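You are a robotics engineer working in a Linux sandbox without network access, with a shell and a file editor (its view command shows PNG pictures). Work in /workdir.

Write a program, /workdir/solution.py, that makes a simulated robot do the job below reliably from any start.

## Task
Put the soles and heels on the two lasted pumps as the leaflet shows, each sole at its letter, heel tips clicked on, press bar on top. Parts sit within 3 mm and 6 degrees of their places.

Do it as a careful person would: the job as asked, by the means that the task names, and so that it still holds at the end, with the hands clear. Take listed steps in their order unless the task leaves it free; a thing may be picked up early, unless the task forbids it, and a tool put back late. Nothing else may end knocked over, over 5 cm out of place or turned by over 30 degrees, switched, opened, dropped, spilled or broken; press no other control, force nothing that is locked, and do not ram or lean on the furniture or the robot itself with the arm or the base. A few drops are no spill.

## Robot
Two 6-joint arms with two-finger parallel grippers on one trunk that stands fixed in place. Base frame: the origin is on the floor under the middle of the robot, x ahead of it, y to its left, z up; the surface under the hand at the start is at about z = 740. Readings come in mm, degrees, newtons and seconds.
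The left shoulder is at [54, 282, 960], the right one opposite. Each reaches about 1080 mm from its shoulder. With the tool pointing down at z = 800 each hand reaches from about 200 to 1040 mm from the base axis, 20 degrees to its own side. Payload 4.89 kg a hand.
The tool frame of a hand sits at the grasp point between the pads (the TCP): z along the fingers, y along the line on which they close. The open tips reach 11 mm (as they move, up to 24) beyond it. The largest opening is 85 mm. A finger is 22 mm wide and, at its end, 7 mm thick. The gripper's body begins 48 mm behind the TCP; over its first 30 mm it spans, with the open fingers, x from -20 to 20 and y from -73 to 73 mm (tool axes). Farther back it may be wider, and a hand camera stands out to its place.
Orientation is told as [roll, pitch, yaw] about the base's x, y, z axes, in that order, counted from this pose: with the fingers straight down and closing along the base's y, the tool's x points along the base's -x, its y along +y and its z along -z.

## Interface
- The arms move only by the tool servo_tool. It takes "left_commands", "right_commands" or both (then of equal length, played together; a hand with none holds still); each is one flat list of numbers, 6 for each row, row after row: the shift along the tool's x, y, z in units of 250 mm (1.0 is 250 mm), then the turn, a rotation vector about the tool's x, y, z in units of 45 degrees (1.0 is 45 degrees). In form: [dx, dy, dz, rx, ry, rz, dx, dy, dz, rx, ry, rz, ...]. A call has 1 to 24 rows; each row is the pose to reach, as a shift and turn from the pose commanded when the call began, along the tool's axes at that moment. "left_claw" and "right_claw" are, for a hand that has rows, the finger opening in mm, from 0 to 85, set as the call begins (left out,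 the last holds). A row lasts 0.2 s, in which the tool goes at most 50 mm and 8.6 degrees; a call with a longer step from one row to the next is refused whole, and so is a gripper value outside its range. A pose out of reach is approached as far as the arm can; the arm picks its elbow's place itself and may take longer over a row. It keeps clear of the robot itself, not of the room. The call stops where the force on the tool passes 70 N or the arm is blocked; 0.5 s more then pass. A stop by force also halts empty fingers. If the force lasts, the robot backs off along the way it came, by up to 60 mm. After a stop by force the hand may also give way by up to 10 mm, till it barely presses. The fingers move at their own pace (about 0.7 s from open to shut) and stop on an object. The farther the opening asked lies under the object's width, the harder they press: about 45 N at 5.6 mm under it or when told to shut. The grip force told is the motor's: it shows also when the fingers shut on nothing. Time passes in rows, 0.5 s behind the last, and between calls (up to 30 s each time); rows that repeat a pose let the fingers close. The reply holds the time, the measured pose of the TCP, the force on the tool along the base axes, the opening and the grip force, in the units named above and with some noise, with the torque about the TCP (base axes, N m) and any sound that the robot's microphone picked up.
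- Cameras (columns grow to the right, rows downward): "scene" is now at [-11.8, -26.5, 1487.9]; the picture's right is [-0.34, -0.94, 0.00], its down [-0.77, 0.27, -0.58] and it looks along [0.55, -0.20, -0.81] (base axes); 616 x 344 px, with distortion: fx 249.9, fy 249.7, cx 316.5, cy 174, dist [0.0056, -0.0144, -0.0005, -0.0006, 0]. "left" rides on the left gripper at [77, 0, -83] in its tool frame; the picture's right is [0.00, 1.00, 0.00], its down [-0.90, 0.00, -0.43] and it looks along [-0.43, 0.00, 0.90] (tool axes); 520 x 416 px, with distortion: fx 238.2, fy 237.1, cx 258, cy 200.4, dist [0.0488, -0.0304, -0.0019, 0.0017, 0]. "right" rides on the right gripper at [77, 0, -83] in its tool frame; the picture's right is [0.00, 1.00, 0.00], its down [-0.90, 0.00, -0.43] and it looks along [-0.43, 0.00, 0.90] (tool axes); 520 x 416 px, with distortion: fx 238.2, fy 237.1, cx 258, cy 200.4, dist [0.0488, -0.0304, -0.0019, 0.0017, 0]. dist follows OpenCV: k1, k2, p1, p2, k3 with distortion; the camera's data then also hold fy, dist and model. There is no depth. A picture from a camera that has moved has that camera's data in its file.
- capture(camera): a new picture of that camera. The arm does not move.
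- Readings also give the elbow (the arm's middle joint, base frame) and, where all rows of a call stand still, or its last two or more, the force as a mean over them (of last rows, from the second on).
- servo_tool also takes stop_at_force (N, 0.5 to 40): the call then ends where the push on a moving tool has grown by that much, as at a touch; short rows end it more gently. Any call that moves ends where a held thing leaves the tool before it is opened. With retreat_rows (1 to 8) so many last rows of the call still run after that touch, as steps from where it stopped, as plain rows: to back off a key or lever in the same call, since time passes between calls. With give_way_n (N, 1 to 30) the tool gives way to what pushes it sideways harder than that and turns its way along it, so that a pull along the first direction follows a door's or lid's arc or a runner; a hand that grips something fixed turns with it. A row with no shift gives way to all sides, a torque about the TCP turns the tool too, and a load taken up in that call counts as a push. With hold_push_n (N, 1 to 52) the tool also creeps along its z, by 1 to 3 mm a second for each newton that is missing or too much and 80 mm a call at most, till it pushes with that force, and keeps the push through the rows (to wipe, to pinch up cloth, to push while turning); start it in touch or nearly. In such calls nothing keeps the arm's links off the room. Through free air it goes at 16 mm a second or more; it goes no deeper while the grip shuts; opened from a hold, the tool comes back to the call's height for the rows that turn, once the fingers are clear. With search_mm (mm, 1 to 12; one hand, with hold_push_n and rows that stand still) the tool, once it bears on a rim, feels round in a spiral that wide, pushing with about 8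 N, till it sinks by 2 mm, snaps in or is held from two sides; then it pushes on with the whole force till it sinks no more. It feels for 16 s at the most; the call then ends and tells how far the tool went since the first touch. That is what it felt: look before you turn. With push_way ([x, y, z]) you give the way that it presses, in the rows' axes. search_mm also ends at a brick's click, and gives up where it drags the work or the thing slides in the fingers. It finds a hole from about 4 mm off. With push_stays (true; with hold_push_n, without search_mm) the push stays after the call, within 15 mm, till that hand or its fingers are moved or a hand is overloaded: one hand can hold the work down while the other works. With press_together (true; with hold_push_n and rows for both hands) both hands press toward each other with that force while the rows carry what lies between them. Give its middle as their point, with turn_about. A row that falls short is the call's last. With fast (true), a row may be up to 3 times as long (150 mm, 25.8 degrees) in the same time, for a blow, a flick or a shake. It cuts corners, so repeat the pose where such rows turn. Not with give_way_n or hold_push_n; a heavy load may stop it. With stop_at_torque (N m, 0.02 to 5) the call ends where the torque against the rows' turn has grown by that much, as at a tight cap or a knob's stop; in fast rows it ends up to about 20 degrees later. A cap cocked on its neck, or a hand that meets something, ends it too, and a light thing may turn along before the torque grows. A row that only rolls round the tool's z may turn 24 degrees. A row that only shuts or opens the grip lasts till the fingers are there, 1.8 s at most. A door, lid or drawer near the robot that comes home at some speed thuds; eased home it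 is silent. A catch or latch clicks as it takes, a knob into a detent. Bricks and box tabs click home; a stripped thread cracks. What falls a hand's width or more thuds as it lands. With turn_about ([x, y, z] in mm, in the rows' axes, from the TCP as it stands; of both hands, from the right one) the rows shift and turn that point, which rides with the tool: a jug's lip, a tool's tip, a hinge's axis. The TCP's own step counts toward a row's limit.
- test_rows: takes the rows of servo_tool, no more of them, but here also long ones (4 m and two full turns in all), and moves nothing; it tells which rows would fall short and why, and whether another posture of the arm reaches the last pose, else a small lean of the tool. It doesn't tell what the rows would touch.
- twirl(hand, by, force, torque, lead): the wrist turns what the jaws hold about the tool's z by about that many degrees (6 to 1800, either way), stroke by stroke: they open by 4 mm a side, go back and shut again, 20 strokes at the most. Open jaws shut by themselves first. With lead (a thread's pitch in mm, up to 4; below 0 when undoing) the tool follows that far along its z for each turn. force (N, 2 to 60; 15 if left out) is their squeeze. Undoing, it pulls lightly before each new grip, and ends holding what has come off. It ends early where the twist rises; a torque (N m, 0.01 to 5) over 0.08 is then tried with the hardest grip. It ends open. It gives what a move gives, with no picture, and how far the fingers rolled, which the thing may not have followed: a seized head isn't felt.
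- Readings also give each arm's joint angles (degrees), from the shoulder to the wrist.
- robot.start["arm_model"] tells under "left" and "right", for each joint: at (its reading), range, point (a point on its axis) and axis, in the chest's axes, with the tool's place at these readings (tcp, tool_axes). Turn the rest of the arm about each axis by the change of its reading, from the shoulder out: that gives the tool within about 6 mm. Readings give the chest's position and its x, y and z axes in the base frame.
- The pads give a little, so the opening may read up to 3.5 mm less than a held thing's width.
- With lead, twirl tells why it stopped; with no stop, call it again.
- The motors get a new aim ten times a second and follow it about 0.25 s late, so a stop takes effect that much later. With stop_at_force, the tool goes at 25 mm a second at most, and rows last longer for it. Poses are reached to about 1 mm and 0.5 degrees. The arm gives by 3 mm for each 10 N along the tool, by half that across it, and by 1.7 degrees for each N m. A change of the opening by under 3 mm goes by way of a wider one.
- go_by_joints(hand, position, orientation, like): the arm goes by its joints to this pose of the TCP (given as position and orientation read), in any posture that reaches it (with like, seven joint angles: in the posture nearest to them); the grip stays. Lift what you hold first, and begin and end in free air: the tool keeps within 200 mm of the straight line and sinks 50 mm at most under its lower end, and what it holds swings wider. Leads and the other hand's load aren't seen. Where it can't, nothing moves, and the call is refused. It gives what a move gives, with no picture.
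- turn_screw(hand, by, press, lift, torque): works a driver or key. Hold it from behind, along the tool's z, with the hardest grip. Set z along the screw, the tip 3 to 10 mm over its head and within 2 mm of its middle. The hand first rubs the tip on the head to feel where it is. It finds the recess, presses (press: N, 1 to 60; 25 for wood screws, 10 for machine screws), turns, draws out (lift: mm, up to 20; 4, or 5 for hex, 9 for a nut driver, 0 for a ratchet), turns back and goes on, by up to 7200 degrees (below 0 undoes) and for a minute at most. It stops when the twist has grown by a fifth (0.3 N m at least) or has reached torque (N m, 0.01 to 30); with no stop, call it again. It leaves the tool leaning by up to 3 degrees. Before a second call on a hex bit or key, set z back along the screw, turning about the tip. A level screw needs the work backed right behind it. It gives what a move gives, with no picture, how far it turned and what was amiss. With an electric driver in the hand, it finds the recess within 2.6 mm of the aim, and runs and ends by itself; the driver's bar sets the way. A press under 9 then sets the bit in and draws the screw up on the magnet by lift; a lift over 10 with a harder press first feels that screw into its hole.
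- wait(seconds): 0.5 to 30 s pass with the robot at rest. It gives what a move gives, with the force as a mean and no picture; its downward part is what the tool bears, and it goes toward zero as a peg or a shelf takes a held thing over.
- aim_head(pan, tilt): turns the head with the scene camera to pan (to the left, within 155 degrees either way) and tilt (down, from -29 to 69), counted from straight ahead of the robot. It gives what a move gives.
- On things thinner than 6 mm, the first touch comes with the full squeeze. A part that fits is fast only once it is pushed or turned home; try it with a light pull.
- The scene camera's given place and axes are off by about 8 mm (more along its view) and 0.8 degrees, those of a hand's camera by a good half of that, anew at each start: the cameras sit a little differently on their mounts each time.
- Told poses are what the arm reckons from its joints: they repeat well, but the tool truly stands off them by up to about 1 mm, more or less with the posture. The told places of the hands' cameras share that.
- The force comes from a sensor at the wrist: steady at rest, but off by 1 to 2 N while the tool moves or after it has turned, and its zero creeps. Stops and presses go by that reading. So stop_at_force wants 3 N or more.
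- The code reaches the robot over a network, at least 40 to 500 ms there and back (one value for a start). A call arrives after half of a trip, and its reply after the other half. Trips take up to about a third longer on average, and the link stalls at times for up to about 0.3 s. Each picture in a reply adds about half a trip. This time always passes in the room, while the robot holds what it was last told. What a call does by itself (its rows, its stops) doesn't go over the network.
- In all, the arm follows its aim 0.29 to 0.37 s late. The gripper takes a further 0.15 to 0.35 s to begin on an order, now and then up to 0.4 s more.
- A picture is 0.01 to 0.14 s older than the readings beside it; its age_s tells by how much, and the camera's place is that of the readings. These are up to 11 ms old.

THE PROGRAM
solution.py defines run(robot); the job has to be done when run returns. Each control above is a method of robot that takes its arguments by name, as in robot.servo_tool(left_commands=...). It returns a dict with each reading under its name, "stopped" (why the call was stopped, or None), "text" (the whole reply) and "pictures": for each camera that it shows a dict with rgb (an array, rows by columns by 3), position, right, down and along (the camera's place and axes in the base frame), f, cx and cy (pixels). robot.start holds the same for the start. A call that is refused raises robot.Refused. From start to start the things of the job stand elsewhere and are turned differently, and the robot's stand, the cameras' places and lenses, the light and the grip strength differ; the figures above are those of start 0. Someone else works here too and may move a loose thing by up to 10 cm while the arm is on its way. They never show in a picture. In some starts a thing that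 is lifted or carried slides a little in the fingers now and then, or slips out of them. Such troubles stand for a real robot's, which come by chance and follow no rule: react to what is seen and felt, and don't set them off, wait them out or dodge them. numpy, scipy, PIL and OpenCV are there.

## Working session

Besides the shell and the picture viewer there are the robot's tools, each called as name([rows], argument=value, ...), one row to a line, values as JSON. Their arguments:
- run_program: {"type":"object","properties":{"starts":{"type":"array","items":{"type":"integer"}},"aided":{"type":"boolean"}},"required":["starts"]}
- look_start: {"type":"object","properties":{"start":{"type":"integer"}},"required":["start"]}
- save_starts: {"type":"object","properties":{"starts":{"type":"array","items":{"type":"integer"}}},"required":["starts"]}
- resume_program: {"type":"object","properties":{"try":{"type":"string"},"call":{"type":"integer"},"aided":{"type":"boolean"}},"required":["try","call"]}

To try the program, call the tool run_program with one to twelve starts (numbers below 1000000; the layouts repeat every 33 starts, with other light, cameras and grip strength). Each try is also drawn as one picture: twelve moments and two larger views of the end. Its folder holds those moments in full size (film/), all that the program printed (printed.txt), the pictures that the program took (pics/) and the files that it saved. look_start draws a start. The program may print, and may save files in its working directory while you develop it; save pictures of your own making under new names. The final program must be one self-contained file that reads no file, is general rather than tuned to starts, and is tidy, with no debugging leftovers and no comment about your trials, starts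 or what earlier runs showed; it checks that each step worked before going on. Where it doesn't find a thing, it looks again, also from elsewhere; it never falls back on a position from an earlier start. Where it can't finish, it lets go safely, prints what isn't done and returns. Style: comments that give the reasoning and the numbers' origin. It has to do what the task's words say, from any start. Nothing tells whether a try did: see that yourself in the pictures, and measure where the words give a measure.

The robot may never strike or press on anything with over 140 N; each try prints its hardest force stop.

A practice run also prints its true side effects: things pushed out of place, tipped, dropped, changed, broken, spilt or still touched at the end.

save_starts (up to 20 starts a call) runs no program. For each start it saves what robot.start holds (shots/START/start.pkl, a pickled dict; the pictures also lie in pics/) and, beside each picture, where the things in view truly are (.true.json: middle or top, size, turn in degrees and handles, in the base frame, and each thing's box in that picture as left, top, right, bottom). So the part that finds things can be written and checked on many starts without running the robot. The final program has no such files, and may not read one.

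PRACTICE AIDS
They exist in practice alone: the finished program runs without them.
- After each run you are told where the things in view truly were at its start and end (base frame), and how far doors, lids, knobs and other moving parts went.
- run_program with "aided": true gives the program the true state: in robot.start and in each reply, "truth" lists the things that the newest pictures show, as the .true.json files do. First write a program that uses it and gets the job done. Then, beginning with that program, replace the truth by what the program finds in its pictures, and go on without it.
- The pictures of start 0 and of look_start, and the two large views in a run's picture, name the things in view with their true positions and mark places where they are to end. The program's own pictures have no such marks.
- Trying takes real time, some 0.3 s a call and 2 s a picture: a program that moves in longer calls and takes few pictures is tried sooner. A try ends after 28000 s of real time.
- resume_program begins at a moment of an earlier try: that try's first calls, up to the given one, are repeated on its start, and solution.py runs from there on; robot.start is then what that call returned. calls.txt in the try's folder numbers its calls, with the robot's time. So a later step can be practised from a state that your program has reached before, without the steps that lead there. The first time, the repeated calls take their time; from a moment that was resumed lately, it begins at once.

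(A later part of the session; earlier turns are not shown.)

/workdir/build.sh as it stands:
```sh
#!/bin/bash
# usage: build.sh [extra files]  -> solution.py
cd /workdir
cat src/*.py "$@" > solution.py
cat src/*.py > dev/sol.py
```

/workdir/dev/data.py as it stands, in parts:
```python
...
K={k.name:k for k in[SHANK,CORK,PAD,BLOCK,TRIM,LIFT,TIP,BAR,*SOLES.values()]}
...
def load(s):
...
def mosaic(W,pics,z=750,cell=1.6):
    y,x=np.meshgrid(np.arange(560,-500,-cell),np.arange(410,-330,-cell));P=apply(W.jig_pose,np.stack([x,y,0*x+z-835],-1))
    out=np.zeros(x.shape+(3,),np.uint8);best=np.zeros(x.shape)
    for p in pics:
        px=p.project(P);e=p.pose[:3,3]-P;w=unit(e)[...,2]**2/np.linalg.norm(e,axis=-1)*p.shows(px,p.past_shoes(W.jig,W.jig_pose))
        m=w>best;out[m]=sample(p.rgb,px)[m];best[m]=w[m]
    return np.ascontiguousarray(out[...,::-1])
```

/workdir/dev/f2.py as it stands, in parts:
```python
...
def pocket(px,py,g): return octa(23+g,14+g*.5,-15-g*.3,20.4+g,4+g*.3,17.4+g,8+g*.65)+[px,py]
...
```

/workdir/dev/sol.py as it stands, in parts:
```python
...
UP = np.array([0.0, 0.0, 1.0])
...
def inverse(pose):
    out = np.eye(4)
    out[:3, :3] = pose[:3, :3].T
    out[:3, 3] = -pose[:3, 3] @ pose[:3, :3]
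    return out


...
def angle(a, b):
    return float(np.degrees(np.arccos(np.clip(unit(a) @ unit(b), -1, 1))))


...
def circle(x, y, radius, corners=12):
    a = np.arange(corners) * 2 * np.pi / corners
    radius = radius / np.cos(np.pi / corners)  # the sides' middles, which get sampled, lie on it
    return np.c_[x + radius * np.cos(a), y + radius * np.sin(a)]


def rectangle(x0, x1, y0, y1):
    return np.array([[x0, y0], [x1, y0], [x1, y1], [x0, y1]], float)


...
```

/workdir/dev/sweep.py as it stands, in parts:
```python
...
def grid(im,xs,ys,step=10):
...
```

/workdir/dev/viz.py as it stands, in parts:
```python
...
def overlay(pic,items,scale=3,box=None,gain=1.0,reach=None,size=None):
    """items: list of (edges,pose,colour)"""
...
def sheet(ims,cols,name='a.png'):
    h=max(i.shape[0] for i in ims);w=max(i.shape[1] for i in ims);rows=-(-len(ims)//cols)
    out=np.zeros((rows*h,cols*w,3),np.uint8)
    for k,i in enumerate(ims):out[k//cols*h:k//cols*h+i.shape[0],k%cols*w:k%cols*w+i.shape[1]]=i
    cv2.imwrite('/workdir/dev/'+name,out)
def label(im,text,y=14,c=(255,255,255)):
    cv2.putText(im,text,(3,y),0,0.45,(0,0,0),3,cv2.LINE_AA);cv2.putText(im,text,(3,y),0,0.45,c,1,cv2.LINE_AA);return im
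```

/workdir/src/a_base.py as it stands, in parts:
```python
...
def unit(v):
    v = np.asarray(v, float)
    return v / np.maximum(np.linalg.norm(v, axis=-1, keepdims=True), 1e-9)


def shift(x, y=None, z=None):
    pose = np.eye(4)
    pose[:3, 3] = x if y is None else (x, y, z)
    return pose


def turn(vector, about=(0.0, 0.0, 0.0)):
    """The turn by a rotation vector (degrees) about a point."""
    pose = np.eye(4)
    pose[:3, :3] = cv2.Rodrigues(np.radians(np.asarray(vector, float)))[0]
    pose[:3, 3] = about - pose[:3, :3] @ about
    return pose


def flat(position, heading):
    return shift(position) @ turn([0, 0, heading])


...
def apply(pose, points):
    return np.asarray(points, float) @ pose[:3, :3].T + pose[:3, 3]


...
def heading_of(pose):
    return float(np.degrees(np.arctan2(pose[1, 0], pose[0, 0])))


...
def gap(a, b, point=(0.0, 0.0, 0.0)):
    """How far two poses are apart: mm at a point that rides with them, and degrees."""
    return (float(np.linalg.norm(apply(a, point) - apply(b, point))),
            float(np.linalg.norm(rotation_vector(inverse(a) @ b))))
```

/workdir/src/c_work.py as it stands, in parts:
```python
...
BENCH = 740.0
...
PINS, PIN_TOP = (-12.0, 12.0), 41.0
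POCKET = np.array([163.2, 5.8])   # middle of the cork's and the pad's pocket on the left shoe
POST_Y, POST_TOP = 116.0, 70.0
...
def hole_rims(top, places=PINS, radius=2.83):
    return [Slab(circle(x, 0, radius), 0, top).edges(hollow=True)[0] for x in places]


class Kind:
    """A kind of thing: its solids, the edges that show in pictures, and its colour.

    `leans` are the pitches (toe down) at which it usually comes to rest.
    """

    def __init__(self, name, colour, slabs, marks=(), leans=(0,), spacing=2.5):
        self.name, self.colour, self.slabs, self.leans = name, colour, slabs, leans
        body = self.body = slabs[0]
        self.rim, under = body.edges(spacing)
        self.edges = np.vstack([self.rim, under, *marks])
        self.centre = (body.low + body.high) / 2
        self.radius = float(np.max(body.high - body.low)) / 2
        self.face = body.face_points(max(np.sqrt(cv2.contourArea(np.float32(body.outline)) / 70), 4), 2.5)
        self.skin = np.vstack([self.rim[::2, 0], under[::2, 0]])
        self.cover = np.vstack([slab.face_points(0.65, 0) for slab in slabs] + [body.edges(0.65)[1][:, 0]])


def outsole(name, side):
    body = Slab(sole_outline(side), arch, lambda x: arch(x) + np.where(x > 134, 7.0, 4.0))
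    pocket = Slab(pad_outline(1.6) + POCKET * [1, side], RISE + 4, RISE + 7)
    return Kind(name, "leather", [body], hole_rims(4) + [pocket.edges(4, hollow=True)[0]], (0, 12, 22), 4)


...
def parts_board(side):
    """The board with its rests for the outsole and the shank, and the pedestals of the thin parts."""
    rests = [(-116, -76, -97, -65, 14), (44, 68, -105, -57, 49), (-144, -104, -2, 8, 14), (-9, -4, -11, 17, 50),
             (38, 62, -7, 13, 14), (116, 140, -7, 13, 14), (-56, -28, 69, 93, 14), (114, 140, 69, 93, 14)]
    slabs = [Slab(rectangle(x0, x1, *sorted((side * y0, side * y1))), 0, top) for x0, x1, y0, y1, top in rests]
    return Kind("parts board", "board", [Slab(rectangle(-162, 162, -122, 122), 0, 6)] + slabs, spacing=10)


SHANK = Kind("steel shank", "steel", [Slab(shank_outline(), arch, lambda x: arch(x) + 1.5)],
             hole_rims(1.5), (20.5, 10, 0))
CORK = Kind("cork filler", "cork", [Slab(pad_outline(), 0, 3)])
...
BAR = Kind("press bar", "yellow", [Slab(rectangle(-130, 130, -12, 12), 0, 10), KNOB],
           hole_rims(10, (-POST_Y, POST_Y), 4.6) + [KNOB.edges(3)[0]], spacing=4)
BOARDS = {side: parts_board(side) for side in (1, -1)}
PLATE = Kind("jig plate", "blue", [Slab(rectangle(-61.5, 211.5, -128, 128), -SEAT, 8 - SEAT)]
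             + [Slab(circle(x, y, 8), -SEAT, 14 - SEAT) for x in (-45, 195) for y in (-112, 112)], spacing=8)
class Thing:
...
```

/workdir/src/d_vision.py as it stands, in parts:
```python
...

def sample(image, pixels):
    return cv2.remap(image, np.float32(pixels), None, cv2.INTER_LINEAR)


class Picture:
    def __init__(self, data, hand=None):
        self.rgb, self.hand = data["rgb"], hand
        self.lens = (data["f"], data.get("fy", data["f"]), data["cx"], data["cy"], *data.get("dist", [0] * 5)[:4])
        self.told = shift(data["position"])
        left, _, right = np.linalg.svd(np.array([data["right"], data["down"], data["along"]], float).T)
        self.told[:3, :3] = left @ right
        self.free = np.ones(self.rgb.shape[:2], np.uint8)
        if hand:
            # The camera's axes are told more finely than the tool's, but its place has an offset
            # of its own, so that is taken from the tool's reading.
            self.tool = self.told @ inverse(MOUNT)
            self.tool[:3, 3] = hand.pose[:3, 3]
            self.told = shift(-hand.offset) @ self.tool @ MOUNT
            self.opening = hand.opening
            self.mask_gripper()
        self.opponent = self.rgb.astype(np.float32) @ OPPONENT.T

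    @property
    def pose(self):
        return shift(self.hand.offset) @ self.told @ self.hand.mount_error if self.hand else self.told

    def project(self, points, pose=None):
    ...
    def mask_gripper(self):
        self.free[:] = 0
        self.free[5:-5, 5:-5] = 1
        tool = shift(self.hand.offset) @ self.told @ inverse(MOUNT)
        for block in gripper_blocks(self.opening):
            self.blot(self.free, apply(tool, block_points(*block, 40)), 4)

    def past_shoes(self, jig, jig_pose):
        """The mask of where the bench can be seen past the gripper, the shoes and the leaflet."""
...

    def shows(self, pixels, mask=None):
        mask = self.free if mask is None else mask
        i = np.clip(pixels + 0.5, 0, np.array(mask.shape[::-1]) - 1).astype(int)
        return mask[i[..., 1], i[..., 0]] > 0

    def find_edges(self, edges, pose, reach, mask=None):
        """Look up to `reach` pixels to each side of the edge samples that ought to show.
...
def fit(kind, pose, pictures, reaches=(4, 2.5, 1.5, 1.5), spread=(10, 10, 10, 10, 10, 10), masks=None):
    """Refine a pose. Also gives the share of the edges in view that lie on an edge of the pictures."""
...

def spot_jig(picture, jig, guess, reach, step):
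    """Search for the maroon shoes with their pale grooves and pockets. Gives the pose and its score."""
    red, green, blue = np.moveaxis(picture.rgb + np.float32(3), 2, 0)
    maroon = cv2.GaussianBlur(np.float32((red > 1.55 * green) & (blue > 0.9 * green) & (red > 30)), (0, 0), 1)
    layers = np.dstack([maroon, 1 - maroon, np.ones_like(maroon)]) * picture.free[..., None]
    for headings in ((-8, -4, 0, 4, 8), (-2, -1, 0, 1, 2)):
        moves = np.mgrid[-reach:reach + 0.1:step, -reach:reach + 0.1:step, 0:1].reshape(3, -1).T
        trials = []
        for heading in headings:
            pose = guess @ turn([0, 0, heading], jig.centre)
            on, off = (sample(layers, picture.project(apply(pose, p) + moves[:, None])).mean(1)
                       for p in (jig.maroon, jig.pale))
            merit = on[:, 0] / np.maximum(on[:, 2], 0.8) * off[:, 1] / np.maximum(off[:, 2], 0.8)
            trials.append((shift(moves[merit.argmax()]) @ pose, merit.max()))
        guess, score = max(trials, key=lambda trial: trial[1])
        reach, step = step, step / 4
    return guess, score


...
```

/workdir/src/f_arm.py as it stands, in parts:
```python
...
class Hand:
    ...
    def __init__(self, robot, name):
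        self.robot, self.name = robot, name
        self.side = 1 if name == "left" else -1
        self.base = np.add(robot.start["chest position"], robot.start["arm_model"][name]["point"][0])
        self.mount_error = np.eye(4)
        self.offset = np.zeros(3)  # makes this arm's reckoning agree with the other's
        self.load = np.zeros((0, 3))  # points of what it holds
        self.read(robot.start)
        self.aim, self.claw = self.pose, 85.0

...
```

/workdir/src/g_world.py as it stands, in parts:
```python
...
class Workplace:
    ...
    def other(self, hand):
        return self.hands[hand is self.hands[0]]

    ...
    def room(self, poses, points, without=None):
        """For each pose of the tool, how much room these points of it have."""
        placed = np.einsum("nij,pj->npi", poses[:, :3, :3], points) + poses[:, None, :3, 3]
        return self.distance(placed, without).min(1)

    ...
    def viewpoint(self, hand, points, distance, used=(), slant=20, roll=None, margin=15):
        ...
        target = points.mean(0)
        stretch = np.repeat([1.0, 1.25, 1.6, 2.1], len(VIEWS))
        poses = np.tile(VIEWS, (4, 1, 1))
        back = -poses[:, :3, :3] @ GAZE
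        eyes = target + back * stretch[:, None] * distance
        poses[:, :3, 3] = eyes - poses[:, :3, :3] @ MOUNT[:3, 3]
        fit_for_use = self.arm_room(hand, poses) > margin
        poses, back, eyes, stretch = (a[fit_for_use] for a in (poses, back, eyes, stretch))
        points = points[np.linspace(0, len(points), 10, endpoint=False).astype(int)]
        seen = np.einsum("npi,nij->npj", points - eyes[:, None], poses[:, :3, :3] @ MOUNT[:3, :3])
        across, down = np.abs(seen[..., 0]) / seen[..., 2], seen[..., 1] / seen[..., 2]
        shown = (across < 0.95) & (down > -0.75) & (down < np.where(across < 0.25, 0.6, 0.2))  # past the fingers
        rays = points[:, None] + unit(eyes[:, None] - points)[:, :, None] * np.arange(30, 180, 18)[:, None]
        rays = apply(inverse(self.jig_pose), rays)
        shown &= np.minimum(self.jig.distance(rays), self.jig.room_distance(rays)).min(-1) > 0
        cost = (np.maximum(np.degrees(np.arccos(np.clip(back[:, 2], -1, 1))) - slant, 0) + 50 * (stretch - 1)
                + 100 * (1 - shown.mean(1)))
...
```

```bash
cd /workdir && python - <<'EOF'
s=open('src/c_work.py').read()
s=s.replace("POCKET = np.array([163.2, 5.8])","POCKET = np.array([163.2, 6.3])").replace("rectangle(-61.5, 211.5, -128, 128)","rectangle(-62.2, 211.3, -128, 128)")
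s=s.replace('''    `leans` are the pitches (toe down) at which it usually comes to rest.
    """

    def __init__(self, name, colour, slabs, marks=(), leans=(0,), spacing=2.5):
        self.name, self.colour, self.slabs, self.leans = name, colour, slabs, leans
        body = self.body = slabs[0]
        self.rim, under = body.edges(spacing)
        self.edges = np.vstack([self.rim, under, *marks])
''','''    `marks` are edges within the outline, such as holes, which tell one end from the other.
    `rests` are the rolls and pitches (toe down) at which the search for it begins.
    """

    def __init__(self, name, colour, slabs, marks=(), rests=((0, 0),), spacing=2.5):
        self.name, self.colour, self.slabs = name, colour, slabs
        self.rests = [turn([0, pitch, 0]) @ turn([roll, 0, 0]) for roll, pitch in rests]
        body = self.body = slabs[0]
        self.rim, under = body.edges(spacing)
        self.marks = np.vstack([self.rim[:0], *marks])
        self.edges = np.vstack([self.rim, under, self.marks])
''')
s=s.replace('''[pocket.edges(4, hollow=True)[0]], (0, 12, 22), 4)''','''[pocket.edges(4, hollow=True)[0]],
                ((0, 0), (0, 7), (0, 13), (30, 8), (-30, 8)), 4)''')
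s=s.replace("hole_rims(1.5), (20.5, 10, 0))","hole_rims(1.5), ((0, 20.5), (0, 13), (0, 0), (90, 0), (-90, 0), (180, -14)))")
s=s.replace('''+ slabs, spacing=10)''','''+ slabs,
                [slab.edges(5)[0] for slab in slabs[:4]], spacing=10)''')
open('src/c_work.py','w').write(s)
s=open('src/f_arm.py').read()
s=s.replace('''        self.load = np.zeros''','''        self.greens = []  # the bench's colour in each of this camera's pictures
        self.load = np.zeros''')
open('src/f_arm.py','w').write(s)
s=open('src/d_vision.py').read()
s=s.replace('''

def sample(image''','''# Colours as measured against the bench's green, which takes out light and colour cast:
# log(red / green), log(blue / green), their scatter, and the range of log(brightness).
COLOURS = {"green": (0, 0, 0.05, 0.06, -2, 1), "steel": (0.19, 0.13, 0.06, 0.06, -0.45, 2),
           "black": (0.22, 0.12, 0.06, 0.07, -2, -0.6), "cork": (0.52, -0.35, 0.04, 0.05, -0.7, 0.4),
           "leather": (0.44, -0.25, 0.05, 0.05, -0.5, 2), "board": (0.4, -0.23, 0.08, 0.08, -0.9, 2),
           "maroon": (1.1, 0.37, 0.3, 0.15, -2.5, -0.3), "brass": (0.39, -0.62, 0.07, 0.17, -0.9, 2),
           "pine": (0.29, -0.08, 0.06, 0.07, -0.6, 2), "yellow": (0.42, -0.6, 0.08, 0.22, -0.7, 2)}


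def sample(image''')
s=s.replace('''            self.mask_gripper()
        self.opponent''','''            self.mask_gripper()
            some = self.rgb[::4, ::4].reshape(-1, 3) + 2.0
            bench = (some[:, 1] > np.maximum(1.06 * some[:, 0], 1.02 * some[:, 2])) & (np.abs(some[:, 1] - 145) < 95)
            if bench.mean() > 0.05:
                hand.greens.append(np.median(some[bench], 0))
        self.opponent''')
s=s.replace('''    def shows(self''','''    def likeness(self, colour):
        """How much each pixel is of that colour, from 0 to 1."""
        redness, blueness, red_scatter, blue_scatter, darkest, lightest = COLOURS[colour]
        bench = np.float32(np.median(self.hand.greens, 0))
        red, green, blue = np.moveaxis(np.log((cv2.GaussianBlur(self.rgb, (0, 0), 0.6) + np.float32(2)) / bench), 2, 0)
        # In glare red and green run into their limit; blue is the last to do so.
        limit = np.log(252 / bench)
        due_green = np.minimum(blue - blueness, limit[1])
        due_red = np.minimum(blue - blueness + redness, limit[0])
        off = (((red - green - due_red + due_green) / red_scatter) ** 2 + ((green - due_green) / blue_scatter) ** 2
               + ((green - np.clip(green, darkest, lightest)) / 0.1) ** 2)
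        return 1 / (1 + (off / 3) ** 2)

    def shows(self''')
open('src/d_vision.py','w').write(s)
EOF
cat > src/e_scan.py <<'EOF'
# ------------------------------------------------------------------------------------------------
# Finding things on the bench
# ------------------------------------------------------------------------------------------------

class Scan:
    """Edges and colours of several pictures, thrown onto level planes over a part of the bench.

    A real edge falls on the same spot from every view in the plane of its own height, so a shape
    is looked for by summing along its rim through these planes.
    """
    CELL, LAYER, LAYERS = 2.0, 6.0, 10

    def __init__(self, place, pictures, low, high, colours):
        self.pictures, self.colours = pictures, list(colours)
        self.masks = [picture.past_shoes(place.jig, place.jig_pose) for picture in pictures]
        self.corner = np.r_[low[:2], BENCH + 3]
        self.steps = np.array([self.CELL, self.CELL, self.LAYER])
        self.size = np.r_[np.ceil(np.subtract(high[:2], low[:2]) / self.CELL), self.LAYERS].astype(int)
        self.grid = np.float32(np.moveaxis(np.indices(self.size[:2]), 0, -1) * self.CELL + self.corner[:2])
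        self.volume = np.zeros((self.LAYERS, 2 + len(self.colours), *self.size[:2]), np.float32)
        self.seen = np.zeros((self.LAYERS, 1, *self.size[:2]), np.float32)
        for picture, mask in zip(pictures, self.masks):
            self.add(picture, mask)
        self.volume /= self.seen + 0.01

    def add(self, picture, mask):
        eye = picture.pose[:3, 3]
        height = eye[2] - BENCH
        first, last = (np.clip((eye[:2] + side * 1.4 * height - self.corner[:2]) / self.CELL, 0, self.size[:2])
                       .astype(int) for side in (-1, 1))
        if np.any(last - first < 5):
            return
        window = np.s_[first[0]:last[0], first[1]:last[1]]
        smooth = cv2.GaussianBlur(picture.opponent, (0, 0), 170 / height)
        likenesses = [picture.likeness(colour) for colour in self.colours]
        steep = np.float32((300 / height) / (1 + np.sum((self.grid[window] - eye[:2]) ** 2, -1) / height ** 2) ** 3)
        for layer in range(self.LAYERS):
            pixels = np.float32(picture.project(np.insert(self.grid[window], 2, self.corner[2] + layer * self.LAYER, -1)))
            plan = sample(smooth, pixels)
            dx, dy = (cv2.Sobel(plan, cv2.CV_32F, *order, scale=1 / 8) for order in ((0, 1), (1, 0)))
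            # Twice the edge's angle, so that it doesn't matter which side is the lighter one.
            doubled = [product @ np.ones(3, np.float32) for product in (dx * dx - dy * dy, 2 * dx * dy)]
            strongest = cv2.dilate(np.hypot(*doubled), np.ones((3, 3))) + 3.5 ** 2
            weight = sample(np.float32(mask), pixels) * steep
            self.seen[layer, 0][window] += weight
            for k, channel in enumerate([d / strongest for d in doubled] + [sample(c, pixels) for c in likenesses]):
                self.volume[layer, k][window] += weight * channel

    def score(self, kind, poses):
        """How well each pose's rim lies on edges and its face on the kind's colour."""
        def read(channel, points):
            cells = (np.einsum("nij,pj->npi", poses[:, :3, :3], points) + poses[:, None, :3, 3] - self.corner) / self.steps
            return ndimage.map_coordinates(self.volume[:, channel], np.moveaxis(cells, -1, 0)[[2, 0, 1]],
                                           order=1, mode="nearest")

        edges = np.vstack([thinned(kind.rim, 48), thinned(kind.marks, 12)])
        along = np.einsum("nij,pj->npi", poses[:, :2, :3], edges[:, 1])
        doubled = 2 * np.arctan2(along[..., 0], -along[..., 1])
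        on_edges = np.mean(read(0, edges[:, 0]) * np.cos(doubled) + read(1, edges[:, 0]) * np.sin(doubled), 1)
        return on_edges * (0.4 + 0.6 * read(2 + self.colours.index(kind.colour), thinned(kind.face, 24)).mean(1))

    def sweep(self, kind):
        """Try every place, heading and rest in 4 mm steps. Gives scores with poses, the best first."""
        bins = np.arange(8) * np.pi / 4
        pad = int(1.5 * kind.radius / 4) + 2
        maps = [[cv2.dilate(np.maximum(layer[0] * np.float32(np.cos(a)) + layer[1] * np.float32(np.sin(a)), 0),
                            np.ones((3, 3))) for a in bins] + [layer[2 + self.colours.index(kind.colour)]]
                for layer in self.volume]
        maps = np.pad(np.int16(np.array(maps)[..., ::2, ::2] * 500), [(0, 0), (0, 0), (pad, pad), (pad, pad)])
        rows, columns = np.array(maps.shape[2:]) - 2 * pad

        def mean(points, channels):
            total = np.zeros((rows, columns), np.int16)
            cells = np.round((points - [0, 0, 3]) / [4, 4, self.LAYER]).astype(int) + [pad, pad, 0]
            for (i, j, layer), channel in zip(cells.tolist(), channels):
                total += maps[min(max(layer, 0), self.LAYERS - 1), channel, i:i + rows, j:j + columns]
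            return total * np.float32(0.002 / len(points))

        rim, face, found = thinned(kind.rim, 28), thinned(kind.face, 12), []
        for rest, lowest in itertools.product(kind.rests, (0,) if kind.colour == "board" else (0, 7, 14)):
            for heading in np.linspace(0, 360, int(kind.radius * 1.2), endpoint=False):
                pose = flat([0, 0, lowest - apply(rest, kind.skin)[:, 2].min()], heading) @ rest
                pose[:2, 3] -= apply(pose, kind.centre)[:2]
                along = rim[:, 1] @ pose[:2, :3].T
                scores = mean(apply(pose, rim[:, 0]), np.round(np.arctan2(along[:, 0], -along[:, 1]) * 8 / np.pi).astype(int) % 8)
                scores *= 0.4 + 0.6 * mean(apply(pose, face), itertools.repeat(8))
                for _ in range(2):
                    _, best, _, (j, i) = cv2.minMaxLoc(scores)
                    found.append((best, shift(*self.corner[:2] + [4 * i, 4 * j], BENCH) @ pose))
                    cv2.circle(scores, (j, i), 6, 0, -1)
        return sorted(found, key=lambda item: -item[0])

    def polish(self, kind, pose):
        """Climb to the best score nearby, with ever smaller random changes of all six coordinates."""
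        random = np.random.default_rng(0)
        half = (kind.body.high - kind.body.low) / 2
        usual = np.r_[2, 2, 3, np.degrees([2.5 / half[1], 3.5 / half[0], 2.5 / half[0]])]
        for size in (1.3, 1, 1, 0.7, 0.5, 0.35, 0.25):
            steps = random.normal(size=(120, 6)) * usual * size * (random.random((120, 6)) < 0.6)
            steps[0] = 0
            poses = np.tile(np.eye(4), (len(steps), 1, 1))
            poses[:, :3, :3] = Rotation.from_rotvec(steps[:, 3:], degrees=True).as_matrix()
            poses[:, :3, 3] = steps[:, :3] + kind.centre - poses[:, :3, :3] @ kind.centre
            scores = self.score(kind, pose @ poses)
            pose = pose @ poses[scores.argmax()]
        return scores.max(), pose

    def verify(self, kind, pose):
        """Fit the shape to the pictures that show it best, and rate it by edges, marks and colour."""
        face = apply(pose, kind.face)
        ratings = [picture.shows(picture.project(face), mask).mean() * unit(picture.pose[:3, 3] - face[0])[2]
                   / np.linalg.norm(picture.pose[:3, 3] - face[0]) for picture, mask in zip(self.pictures, self.masks)]
        best = [i for i in np.argsort(ratings)[::-1][:5] if ratings[i] >= 0.3 * max(ratings)]
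        pictures, masks = [self.pictures[i] for i in best], [self.masks[i] for i in best]
        spread = (10, 10, 0.5, 0.1, 0.1, 10) if kind.colour == "board" else (10,) * 6
        pose, merit = fit(kind, pose, pictures, (3, 2, 1.5, 1.5), spread, masks)
        if len(kind.marks):
            merit *= 0.6 + 0.4 * min(support(kind.marks, pose, pictures, masks) / 0.7, 1)
        cells = np.clip(np.round((apply(pose, kind.face) - self.corner) / self.steps), 0, self.size - 1).astype(int)
        colour = self.volume[cells[:, 2], 2 + self.colours.index(kind.colour), cells[:, 0], cells[:, 1]].mean()
        return Thing(kind, pose, merit * min(0.3 + colour, 1))

    def candidates(self, kind, places=4):
        """The likeliest few places of the kind, each with its rival ways of lying there."""
        groups = []
        for score, pose in self.sweep(kind):
            if score < 0.25:
                break
            group = next((g for g in groups if gap(g[0][1], pose, kind.centre)[0] < 0.6 * kind.radius), None)
            if group is None and len(groups) < places:
                groups.append([(score, pose)])
            elif group and len(group) < 6 and score > 0.75 * group[0][0] and all(gap(p, pose)[1] > 25 for _, p in group):
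                group.append((score, pose))
        found = []
        for group in groups:
            rivals = [self.polish(kind, pose) for _, pose in group]
            enough = max(0.15, 0.75 * max(score for score, _ in rivals))
            found += [self.verify(kind, pose) for score, pose in rivals if score >= enough]
        return sorted(found, key=lambda thing: -thing.merit)


EOF
python - <<'EOF'
s=open('/workdir/src/a_base.py').read()
s=s.replace('''def shift(x''','''def thinned(items, count):
    return items[np.linspace(0, len(items), min(count, len(items)), endpoint=False).astype(int)]


def shift(x''',1)
open('/workdir/src/a_base.py','w').write(s)
s=open('/workdir/src/d_vision.py').read()
s=s.replace('''def spot_jig(''','''def support(edges, pose, pictures, masks=None):
    """The share of the edges in view that lie on an edge of the pictures."""
    on_edge = in_view = 0.0
    for picture, mask in zip(pictures, masks or [None] * len(pictures)):
        points, pixels, normal, trust, clear = picture.find_edges(edges, pose, 1.5, mask)
        error = np.sum((picture.project(apply(pose, points)) - pixels) * normal, 1)
        on_edge += np.sum(trust * clear * (np.abs(error) < 0.8))
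        in_view += trust.sum()
    return on_edge / max(in_view, 1)


def spot_jig(''')
open('/workdir/src/d_vision.py','w').write(s)
s=open('/workdir/src/g_world.py').read()
s=s.replace("points[np.linspace(0, len(points), 10, endpoint=False).astype(int)]","thinned(points, 10)")
open('/workdir/src/g_world.py','w').write(s)
EOF
./build.sh; cd dev; cat > t.py <<'EOF'
from data import *
import sys
for s in map(int,sys.argv[1:]):
    W=load(s);t0=time.time()
    S=Scan(W,W.survey,apply(W.jig_pose,[-350,-490,0]),apply(W.jig_pose,[415,620,0]),COLOURS);t1=time.time()
    out=[]
    for k in list(K.values())+list(BOARDS.values()):
        c=S.candidates(k)
        def ok(x):
            for t in W.truth:
                if t['kind'] is k and np.linalg.norm((x.centre-t['centre'])[:2])<5:
                    d=(heading_of(x.pose)-heading_of(t['pose'])+180)%360-180
                    return '*' if abs(d)<8 or k is BAR else '~'
            return ''
        out.append(k.name.split()[-1]+' '+' '.join(f'{x.merit:.2f}{ok(x)}' for x in c[:6]))
    print(s,round(t1-t0),round(time.time()-t1),' | '.join(out))
EOF
python t.py 35 36 47 45 & python t.py 53 40 65 54 52; wait
```

```text
35 5 12 shank 0.96* 0.90* 0.50~ 0.46* 0.42~ 0.39~ | filler 0.83* 0.71* 0.53* 0.42 0.41~ 0.40 | pad 0.95* 0.87* 0.54 0.52 0.51 0.50 | block 0.85* 0.83* 0.17 0.13 0.08 | trim 0.90* 0.88* 0.51 0.36 0.31 | lift 0.96* 0.95* 0.46 0.37* 0.32 0.31 | tip 0.92* 0.92* 0.88* 0.50 0.49 0.42 | bar 0.86* 0.83* 0.15 0.15 0.14 0.14 | outsole 0.77* 0.38 0.20 0.18 0.17 0.17 | outsole 0.72* 0.40 0.35 0.22 0.16 0.16 | board 0.37 0.20 0.19 0.16 | board 0.54 0.36 0.20 0.18
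36 5 12 shank 0.93* 0.88* 0.42~ 0.42~ 0.40 0.37 | filler 0.83* 0.83* 0.79* 0.41 0.32 | pad 0.97* 0.89* 0.59 0.55 0.50 0.49 | block 0.98* 0.86* 0.27 0.23 | trim 0.92* 0.72* 0.51 0.51 0.42 0.40 | lift 0.98* 0.84* 0.57 0.42 | tip 0.93* 0.93* 0.68 0.50 0.48 0.31 | bar 0.90* 0.90* 0.21 0.21 0.16 0.16 | outsole 0.71* 0.36 0.24 0.18 0.18 0.17 | outsole 0.74* 0.38 0.16 0.16 0.14 0.14 | board 0.32 0.21 0.17 0.16 0.11 | board 0.27 0.21 0.20 0.18 0.12
47 5 13 shank 0.86* 0.61* 0.48~ 0.42 0.40 0.38 | filler 0.71* 0.71* 0.61* 0.60* 0.42 0.33 | pad 0.88* 0.55 0.55 0.51 0.49 0.45 | block 0.91* 0.53 0.35* 0.29 0.29 0.28 | trim 0.89* 0.78* 0.48 0.48 0.48* 0.32 | lift 0.76* 0.50* 0.27 0.26 0.22 0.22 | tip 0.80 0.58* 0.53 0.50 0.48 0.45 | bar 0.53* 0.46* 0.20 0.19 0.17 0.17 | outsole 0.37 0.37* 0.30 0.23 0.21 0.20 | outsole 0.81* 0.34 0.28 0.23 0.22 0.21 | board 0.29 0.28 0.19 0.18 | board 0.34 0.24 0.24 0.22
45 6 14 shank 0.81* 0.38~ 0.35 0.28 0.28 0.26 | filler 0.81* 0.79* 0.56 0.54 0.50 0.47 | pad 0.98* 0.84* 0.52 0.50 0.49 0.49 | block 0.89* 0.89* 0.87* 0.09 0.08 | trim 0.90* 0.89* 0.64 0.61 | lift 0.98* 0.94* 0.94* 0.43~ 0.37~ 0.29~ | tip 0.92* 0.91* 0.91* 0.70 0.56 0.54 | bar 0.78* 0.73* 0.25 0.22 0.20 0.16 | outsole 0.71* 0.35 0.34 0.20 0.19 0.19 | outsole 0.80* 0.43 0.22 0.19 0.18 0.18 | board 0.33 0.25 0.22 0.19 | board 0.62 0.16 0.16 0.13
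53 5 12 shank 0.93* 0.92* 0.60* 0.46~ 0.43~ 0.26 | filler 0.68* 0.47 0.44 0.42* 0.42 0.39 | pad 0.94* 0.83* 0.53 0.52 0.50 0.47 | block 0.93* 0.93* 0.80* 0.06 | trim 0.93* 0.83* 0.62 0.51 0.36 0.36 | lift 0.96* 0.94* 0.35 0.34~ 0.30~ 0.29 | tip 0.91* 0.79 0.52 0.51 0.45 0.45 | bar 0.89* 0.89* 0.22 0.14 0.13 | outsole 0.42~ 0.31 0.17 0.15 0.14 0.14 | outsole 0.67* 0.24 0.17 0.15 0.15 0.15 | board 0.62 0.24 0.20 0.16 | board 0.32 0.25 0.18 0.18
40 5 11 shank 0.94* 0.86* 0.51~ 0.44 0.44~ 0.36~ | filler 0.77* 0.77* 0.76* 0.76* | pad 0.93* 0.80* 0.56 0.51 0.51 0.48 | block 0.91* 0.90* 0.25 0.25 | trim 0.90* 0.72* 0.59 0.39 0.37 0.15 | lift 0.94* 0.94* 0.42* 0.37 0.34 | tip 0.90* 0.90* 0.67 0.47 0.44 0.41 | bar 0.87* 0.44 0.27 0.25 0.24 0.23 | outsole 0.74* 0.34 0.15 0.12 0.12 | outsole 0.78* 0.43 0.33 0.15 0.11 0.10 | board 0.66 0.25 0.23 0.19 | board 0.37 0.27 0.27 0.23
65 5 13 shank 0.34 0.29 0.29 0.28 0.27 0.26 | filler 0.83~ 0.77* 0.44* 0.37~ 0.29 0.23 | pad 0.94* 0.87* 0.63 0.53 0.52 0.52 | block 0.91* 0.86* 0.29* 0.27~ 0.27~ 0.25 | trim 0.95* 0.83* 0.43~ 0.41 0.24~ | lift 0.98* 0.97* 0.58~ 0.51 0.32 0.23 | tip 0.90* 0.85 0.85 0.46 0.45 0.45 | bar 0.90* 0.90* 0.25 0.24 0.20 0.15 | outsole 0.71* 0.33 0.21 0.18 0.18 0.17 | outsole 0.76* 0.35 0.26 0.19 0.19 0.18 | board 0.63 0.22 0.21 0.15 | board 0.25 0.22 0.21 0.16
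54 6 12 shank 0.57 0.54 0.43~ 0.43 0.36 0.35 | filler 0.83* 0.82* 0.65 0.63 0.57 0.54 | pad 0.97* 0.93* 0.69 0.61 0.58 0.54 | block 0.91* 0.91* 0.59~ 0.15 0.12 0.11 | trim 0.93* 0.78* 0.67 0.57 0.53 | lift 0.99* 0.80* 0.59 0.45~ 0.39* 0.25 | tip 0.95* 0.90 0.90 0.57 0.51 0.48 | bar 0.86* 0.43 0.25 0.24 0.23 0.20 | outsole 0.70* 0.33 0.23 0.21 0.18 0.17 | outsole 0.68* 0.68* 0.38 0.21 0.19 0.19 | board 0.36 0.27 0.18 0.16 | board 0.70 0.32 0.24 0.22
52 5 12 shank 0.94* 0.89* 0.45~ 0.43~ 0.36 0.35 | filler 0.89* 0.77* 0.48 0.45 0.44~ 0.44 | pad 0.88* 0.84* 0.49 0.49 0.48 0.47 | block 0.88* 0.85* 0.53~ 0.26~ 0.09 | trim 0.85* 0.56~ 0.54 0.31 0.30 0.29 | lift 0.94* 0.88* 0.42 0.42* 0.28 0.20 | tip 0.90* 0.88* 0.66 0.47 0.47 0.41 | bar 0.89* 0.82* 0.15 0.15 0.14 0.11 | outsole 0.70* 0.35 0.17 0.16 0.15 0.14 | outsole 0.68* 0.41 0.17 0.16 0.16 0.15 | board 0.32 0.29 0.18 0.14 0.14 | board 0.26 0.23 0.20 0.15 0.12
```

```bash
cd /workdir/dev; cat >> data.py <<'EOF'
def topdraw(W,im,things,cell=1.6,col=(0,255,0)):
    for t in things:
        p=apply(inverse(W.jig_pose)@t.pose,np.vstack([t.kind.rim,t.kind.marks])[:,0])
        for x,y,_ in p:cv2.circle(im,(int((560-y)/cell*16),int((410-x)/cell*16)),12,col,-1,cv2.LINE_AA,4)
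    return im
def full_scan(W):return Scan(W,W.survey,apply(W.jig_pose,[-350,-490,0]),apply(W.jig_pose,[415,620,0]),COLOURS)
EOF
cat > t.py <<'EOF'
from data import *
ims=[]
for s in (36,52):
    W=load(s);S=full_scan(W)
    im=mosaic(W,W.survey,746,1.2)
    for k,col in zip(BOARDS.values(),((0,255,0),(255,0,255))):
        c=S.candidates(k);topdraw(W,im,c[:1],1.2,col);print([(round(x.merit,2),x.centre.round(),round(heading_of(x.pose))) for x in c],[(round(a,2),b[:2,3].round(),round(heading_of(b))) for a,b in S.sweep(k)[:2]])
    ims.append(im)
    v=S.volume[0];e=np.dstack([np.hypot(v[0],v[1]),v[2+S.colours.index('green')]*0.5,v[2+S.colours.index('board')]])
    ims.append(cv2.resize(np.uint8(e[::-1,::-1].clip(0,1)*255),None,fx=1.6,fy=1.6))
sheet(ims,2)
EOF
python t.py
```

```text
[(np.float64(0.32), array([646.,  54., 739.]), 1), (np.float64(0.21), array([645.,  53., 734.]), -179), (np.float64(0.17), array([ 652., -496.,  732.]), 1), (np.float64(0.16), array([ 653., -495.,  733.]), -179), (np.float64(0.11), array([551.,  41., 748.]), 172)] [(0.84, array([645.,  53.]), -178), (0.82, array([645.,  53.]), 2)]
[(np.float64(0.27), array([646.,  53., 736.]), 2), (np.float64(0.21), array([645.,  53., 734.]), -178), (np.float64(0.2), array([ 652., -497.,  733.]), 1), (np.float64(0.18), array([ 652., -496.,  735.]), -179), (np.float64(0.12), array([558.,  40., 733.]), 172)] [(0.84, array([645.,  53.]), -178), (0.82, array([645.,  53.]), 2)]
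[(np.float64(0.32), array([714.,  67., 739.]), -10), (np.float64(0.29), array([714.,  67., 738.]), 170), (np.float64(0.18), array([ 633., -493.,  732.]), -1), (np.float64(0.14), array([ 634., -492.,  733.]), 179), (np.float64(0.14), array([826.,  47., 734.]), -10)] [(0.69, array([ 632., -494.]), 180), (0.69, array([ 632., -490.]), 178)]
[(np.float64(0.26), array([714.,  67., 740.]), 170), (np.float64(0.23), array([714.,  67., 738.]), -10), (np.float64(0.2), array([ 633., -494.,  732.]), -1), (np.float64(0.15), array([ 634., -493.,  735.]), 179), (np.float64(0.12), array([823.,  49., 732.]), -10)] [(0.69, array([ 632., -494.]), 180), (0.69, array([ 632., -490.]), 178)]
```

View /workdir/dev/a.png

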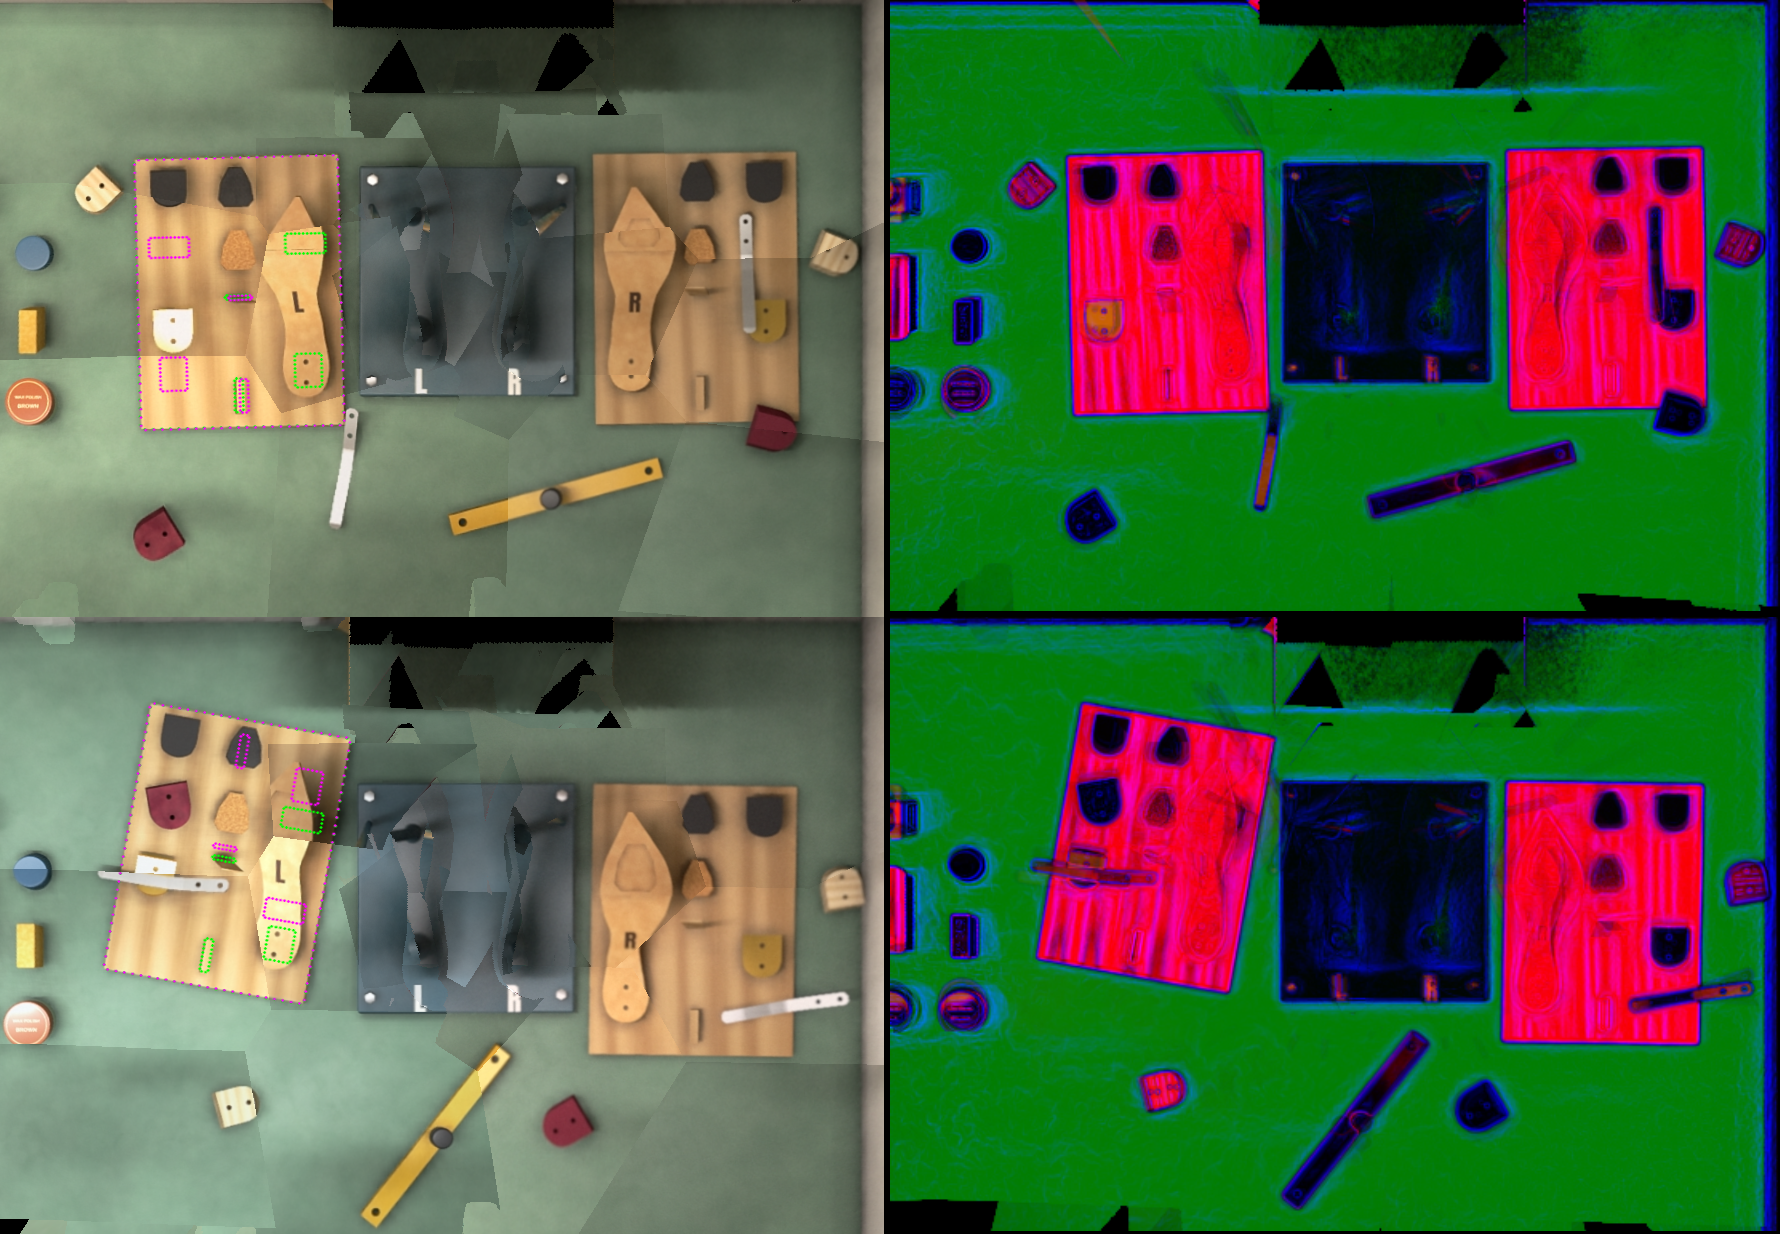

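```bash
cd /workdir && python - <<'EOF'
s=open('src/e_scan.py').read()
s=s.replace('''            scores = self.score(kind, pose @ poses)
            pose = pose @ poses[scores.argmax()]
''','''            poses = pose @ poses
            poses[:, 2, 3] = np.maximum(poses[:, 2, 3], BENCH - (poses[:, 2, :3] @ kind.skin.T).min(1))
            scores = self.score(kind, poses)
            pose = poses[scores.argmax()]
''').replace('''        for size in (1.3, 1, 1,''','''        if kind.colour == "board":
            usual[2:5] = 0
        for size in (1.3, 1, 1,''')
open('src/e_scan.py','w').write(s)
EOF
./build.sh; cd dev; cat > t.py <<'EOF'
from data import *
ims=[]
for s,names in ((47,[('shank',178),('left outsole',32)]),(45,[('shank',-666)]),(65,[('shank',-74),('shank',-582),('cork',-536)]),(54,[('shank',-279),('shank',-679)]),(53,[('left outsole',-166)]),(52,[('trim',155)])):
    W=load(s)
    for n,y in names:
        t=[t for t in W.truth if n in t['name'] and abs(t['centre'][1]-y)<3][0];k=t['kind'];c=np.array(t['centre'])
        t0=time.time();S=Scan(W,t['close'],c-k.radius-40,c+k.radius+40,[k.colour]);C=S.candidates(k,2)
        print(s,n,t['centre'],t['yaw']+90,t.get('tilt'),[(round(float(x.merit),2),x.centre.round().tolist(),round(heading_of(x.pose)),round(angle(x.pose[:3,2],UP))) for x in C[:3]],round(time.time()-t0,1))
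        for p in t['close']:
            a=p.project(apply(t['pose'],k.skin));box=np.r_[a.min(0)-15,a.max(0)+15]
            ims.append(label(overlay(p,[(k.edges[::2],C[0].pose,(0,0,255))] if C else [],box=box,size=(390,330),reach=2),f'{s} {n}'))
sheet(ims,4)
EOF
python t.py
```

```text
47 shank [436.0, 178.0, 750.0] -6.0 102 [(0.57, [435.0, 180.0, 759.0], 178, 92), (0.39, [445.0, 178.0, 756.0], -29, 90), (0.27, [490.0, 171.0, 756.0], -14, 91)] 0.6
47 left outsole [493.0, 32.0, 751.0] 159.0 22 [(0.7, [494.0, 32.0, 753.0], 156, 20), (0.56, [494.0, 33.0, 756.0], 155, 21), (0.17, [559.0, 109.0, 777.0], -1, 10)] 1.0
45 shank [741.0, -666.0, 747.0] -37.0 90 [(0.44, [741.0, -667.0, 753.0], -1, 88), (0.27, [725.0, -663.0, 747.0], 153, 92), (0.2, [696.0, -705.0, 757.0], 17, 86)] 0.8
65 shank [763.0, -74.0, 747.0] 0.0 90 [(0.43, [762.0, -75.0, 749.0], 24, 88), (0.43, [684.0, -77.0, 753.0], -153, 87), (0.38, [699.0, -74.0, 750.0], 0, 90)] 0.6
65 shank [720.0, -582.0, 758.0] 81.0 21 [(0.85, [720.0, -582.0, 759.0], 81, 21), (0.42, [720.0, -585.0, 759.0], -100, 11), (0.41, [713.0, -628.0, 770.0], -99, 6)] 0.5
65 cork [717.0, -536.0, 751.0] 193.0 170 [(0.87, [717.0, -536.0, 750.0], 13, 5), (0.23, [703.0, -534.0, 747.0], 74, 19)] 0.1
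54 shank [551.0, -279.0, 762.0] 248.0 21 [(0.96, [551.0, -280.0, 763.0], -112, 21), (0.66, [552.0, -280.0, 753.0], -115, 167), (0.53, [551.0, -280.0, 763.0], 68, 6)] 0.6
54 shank [490.0, -679.0, 752.0] 186.0 21 [(0.95, [489.0, -680.0, 753.0], -174, 21), (0.49, [490.0, -683.0, 739.0], 179, 154), (0.44, [492.0, -679.0, 755.0], 6, 8)] 0.7
53 left outsole [602.0, -166.0, 767.0] 4.0 37 [(0.79, [602.0, -166.0, 767.0], 13, 38), (0.18, [678.0, -157.0, 767.0], -178, 19), (0.15, [650.0, -216.0, 756.0], -10, 22)] 0.9
52 trim [687.0, 155.0, 756.0] -10.0 0 [(0.63, [687.0, 154.0, 755.0], -10, 0), (0.2, [689.0, 138.0, 753.0], 81, 7), (0.09, [689.0, 133.0, 755.0], -95, 11)] 0.2
```

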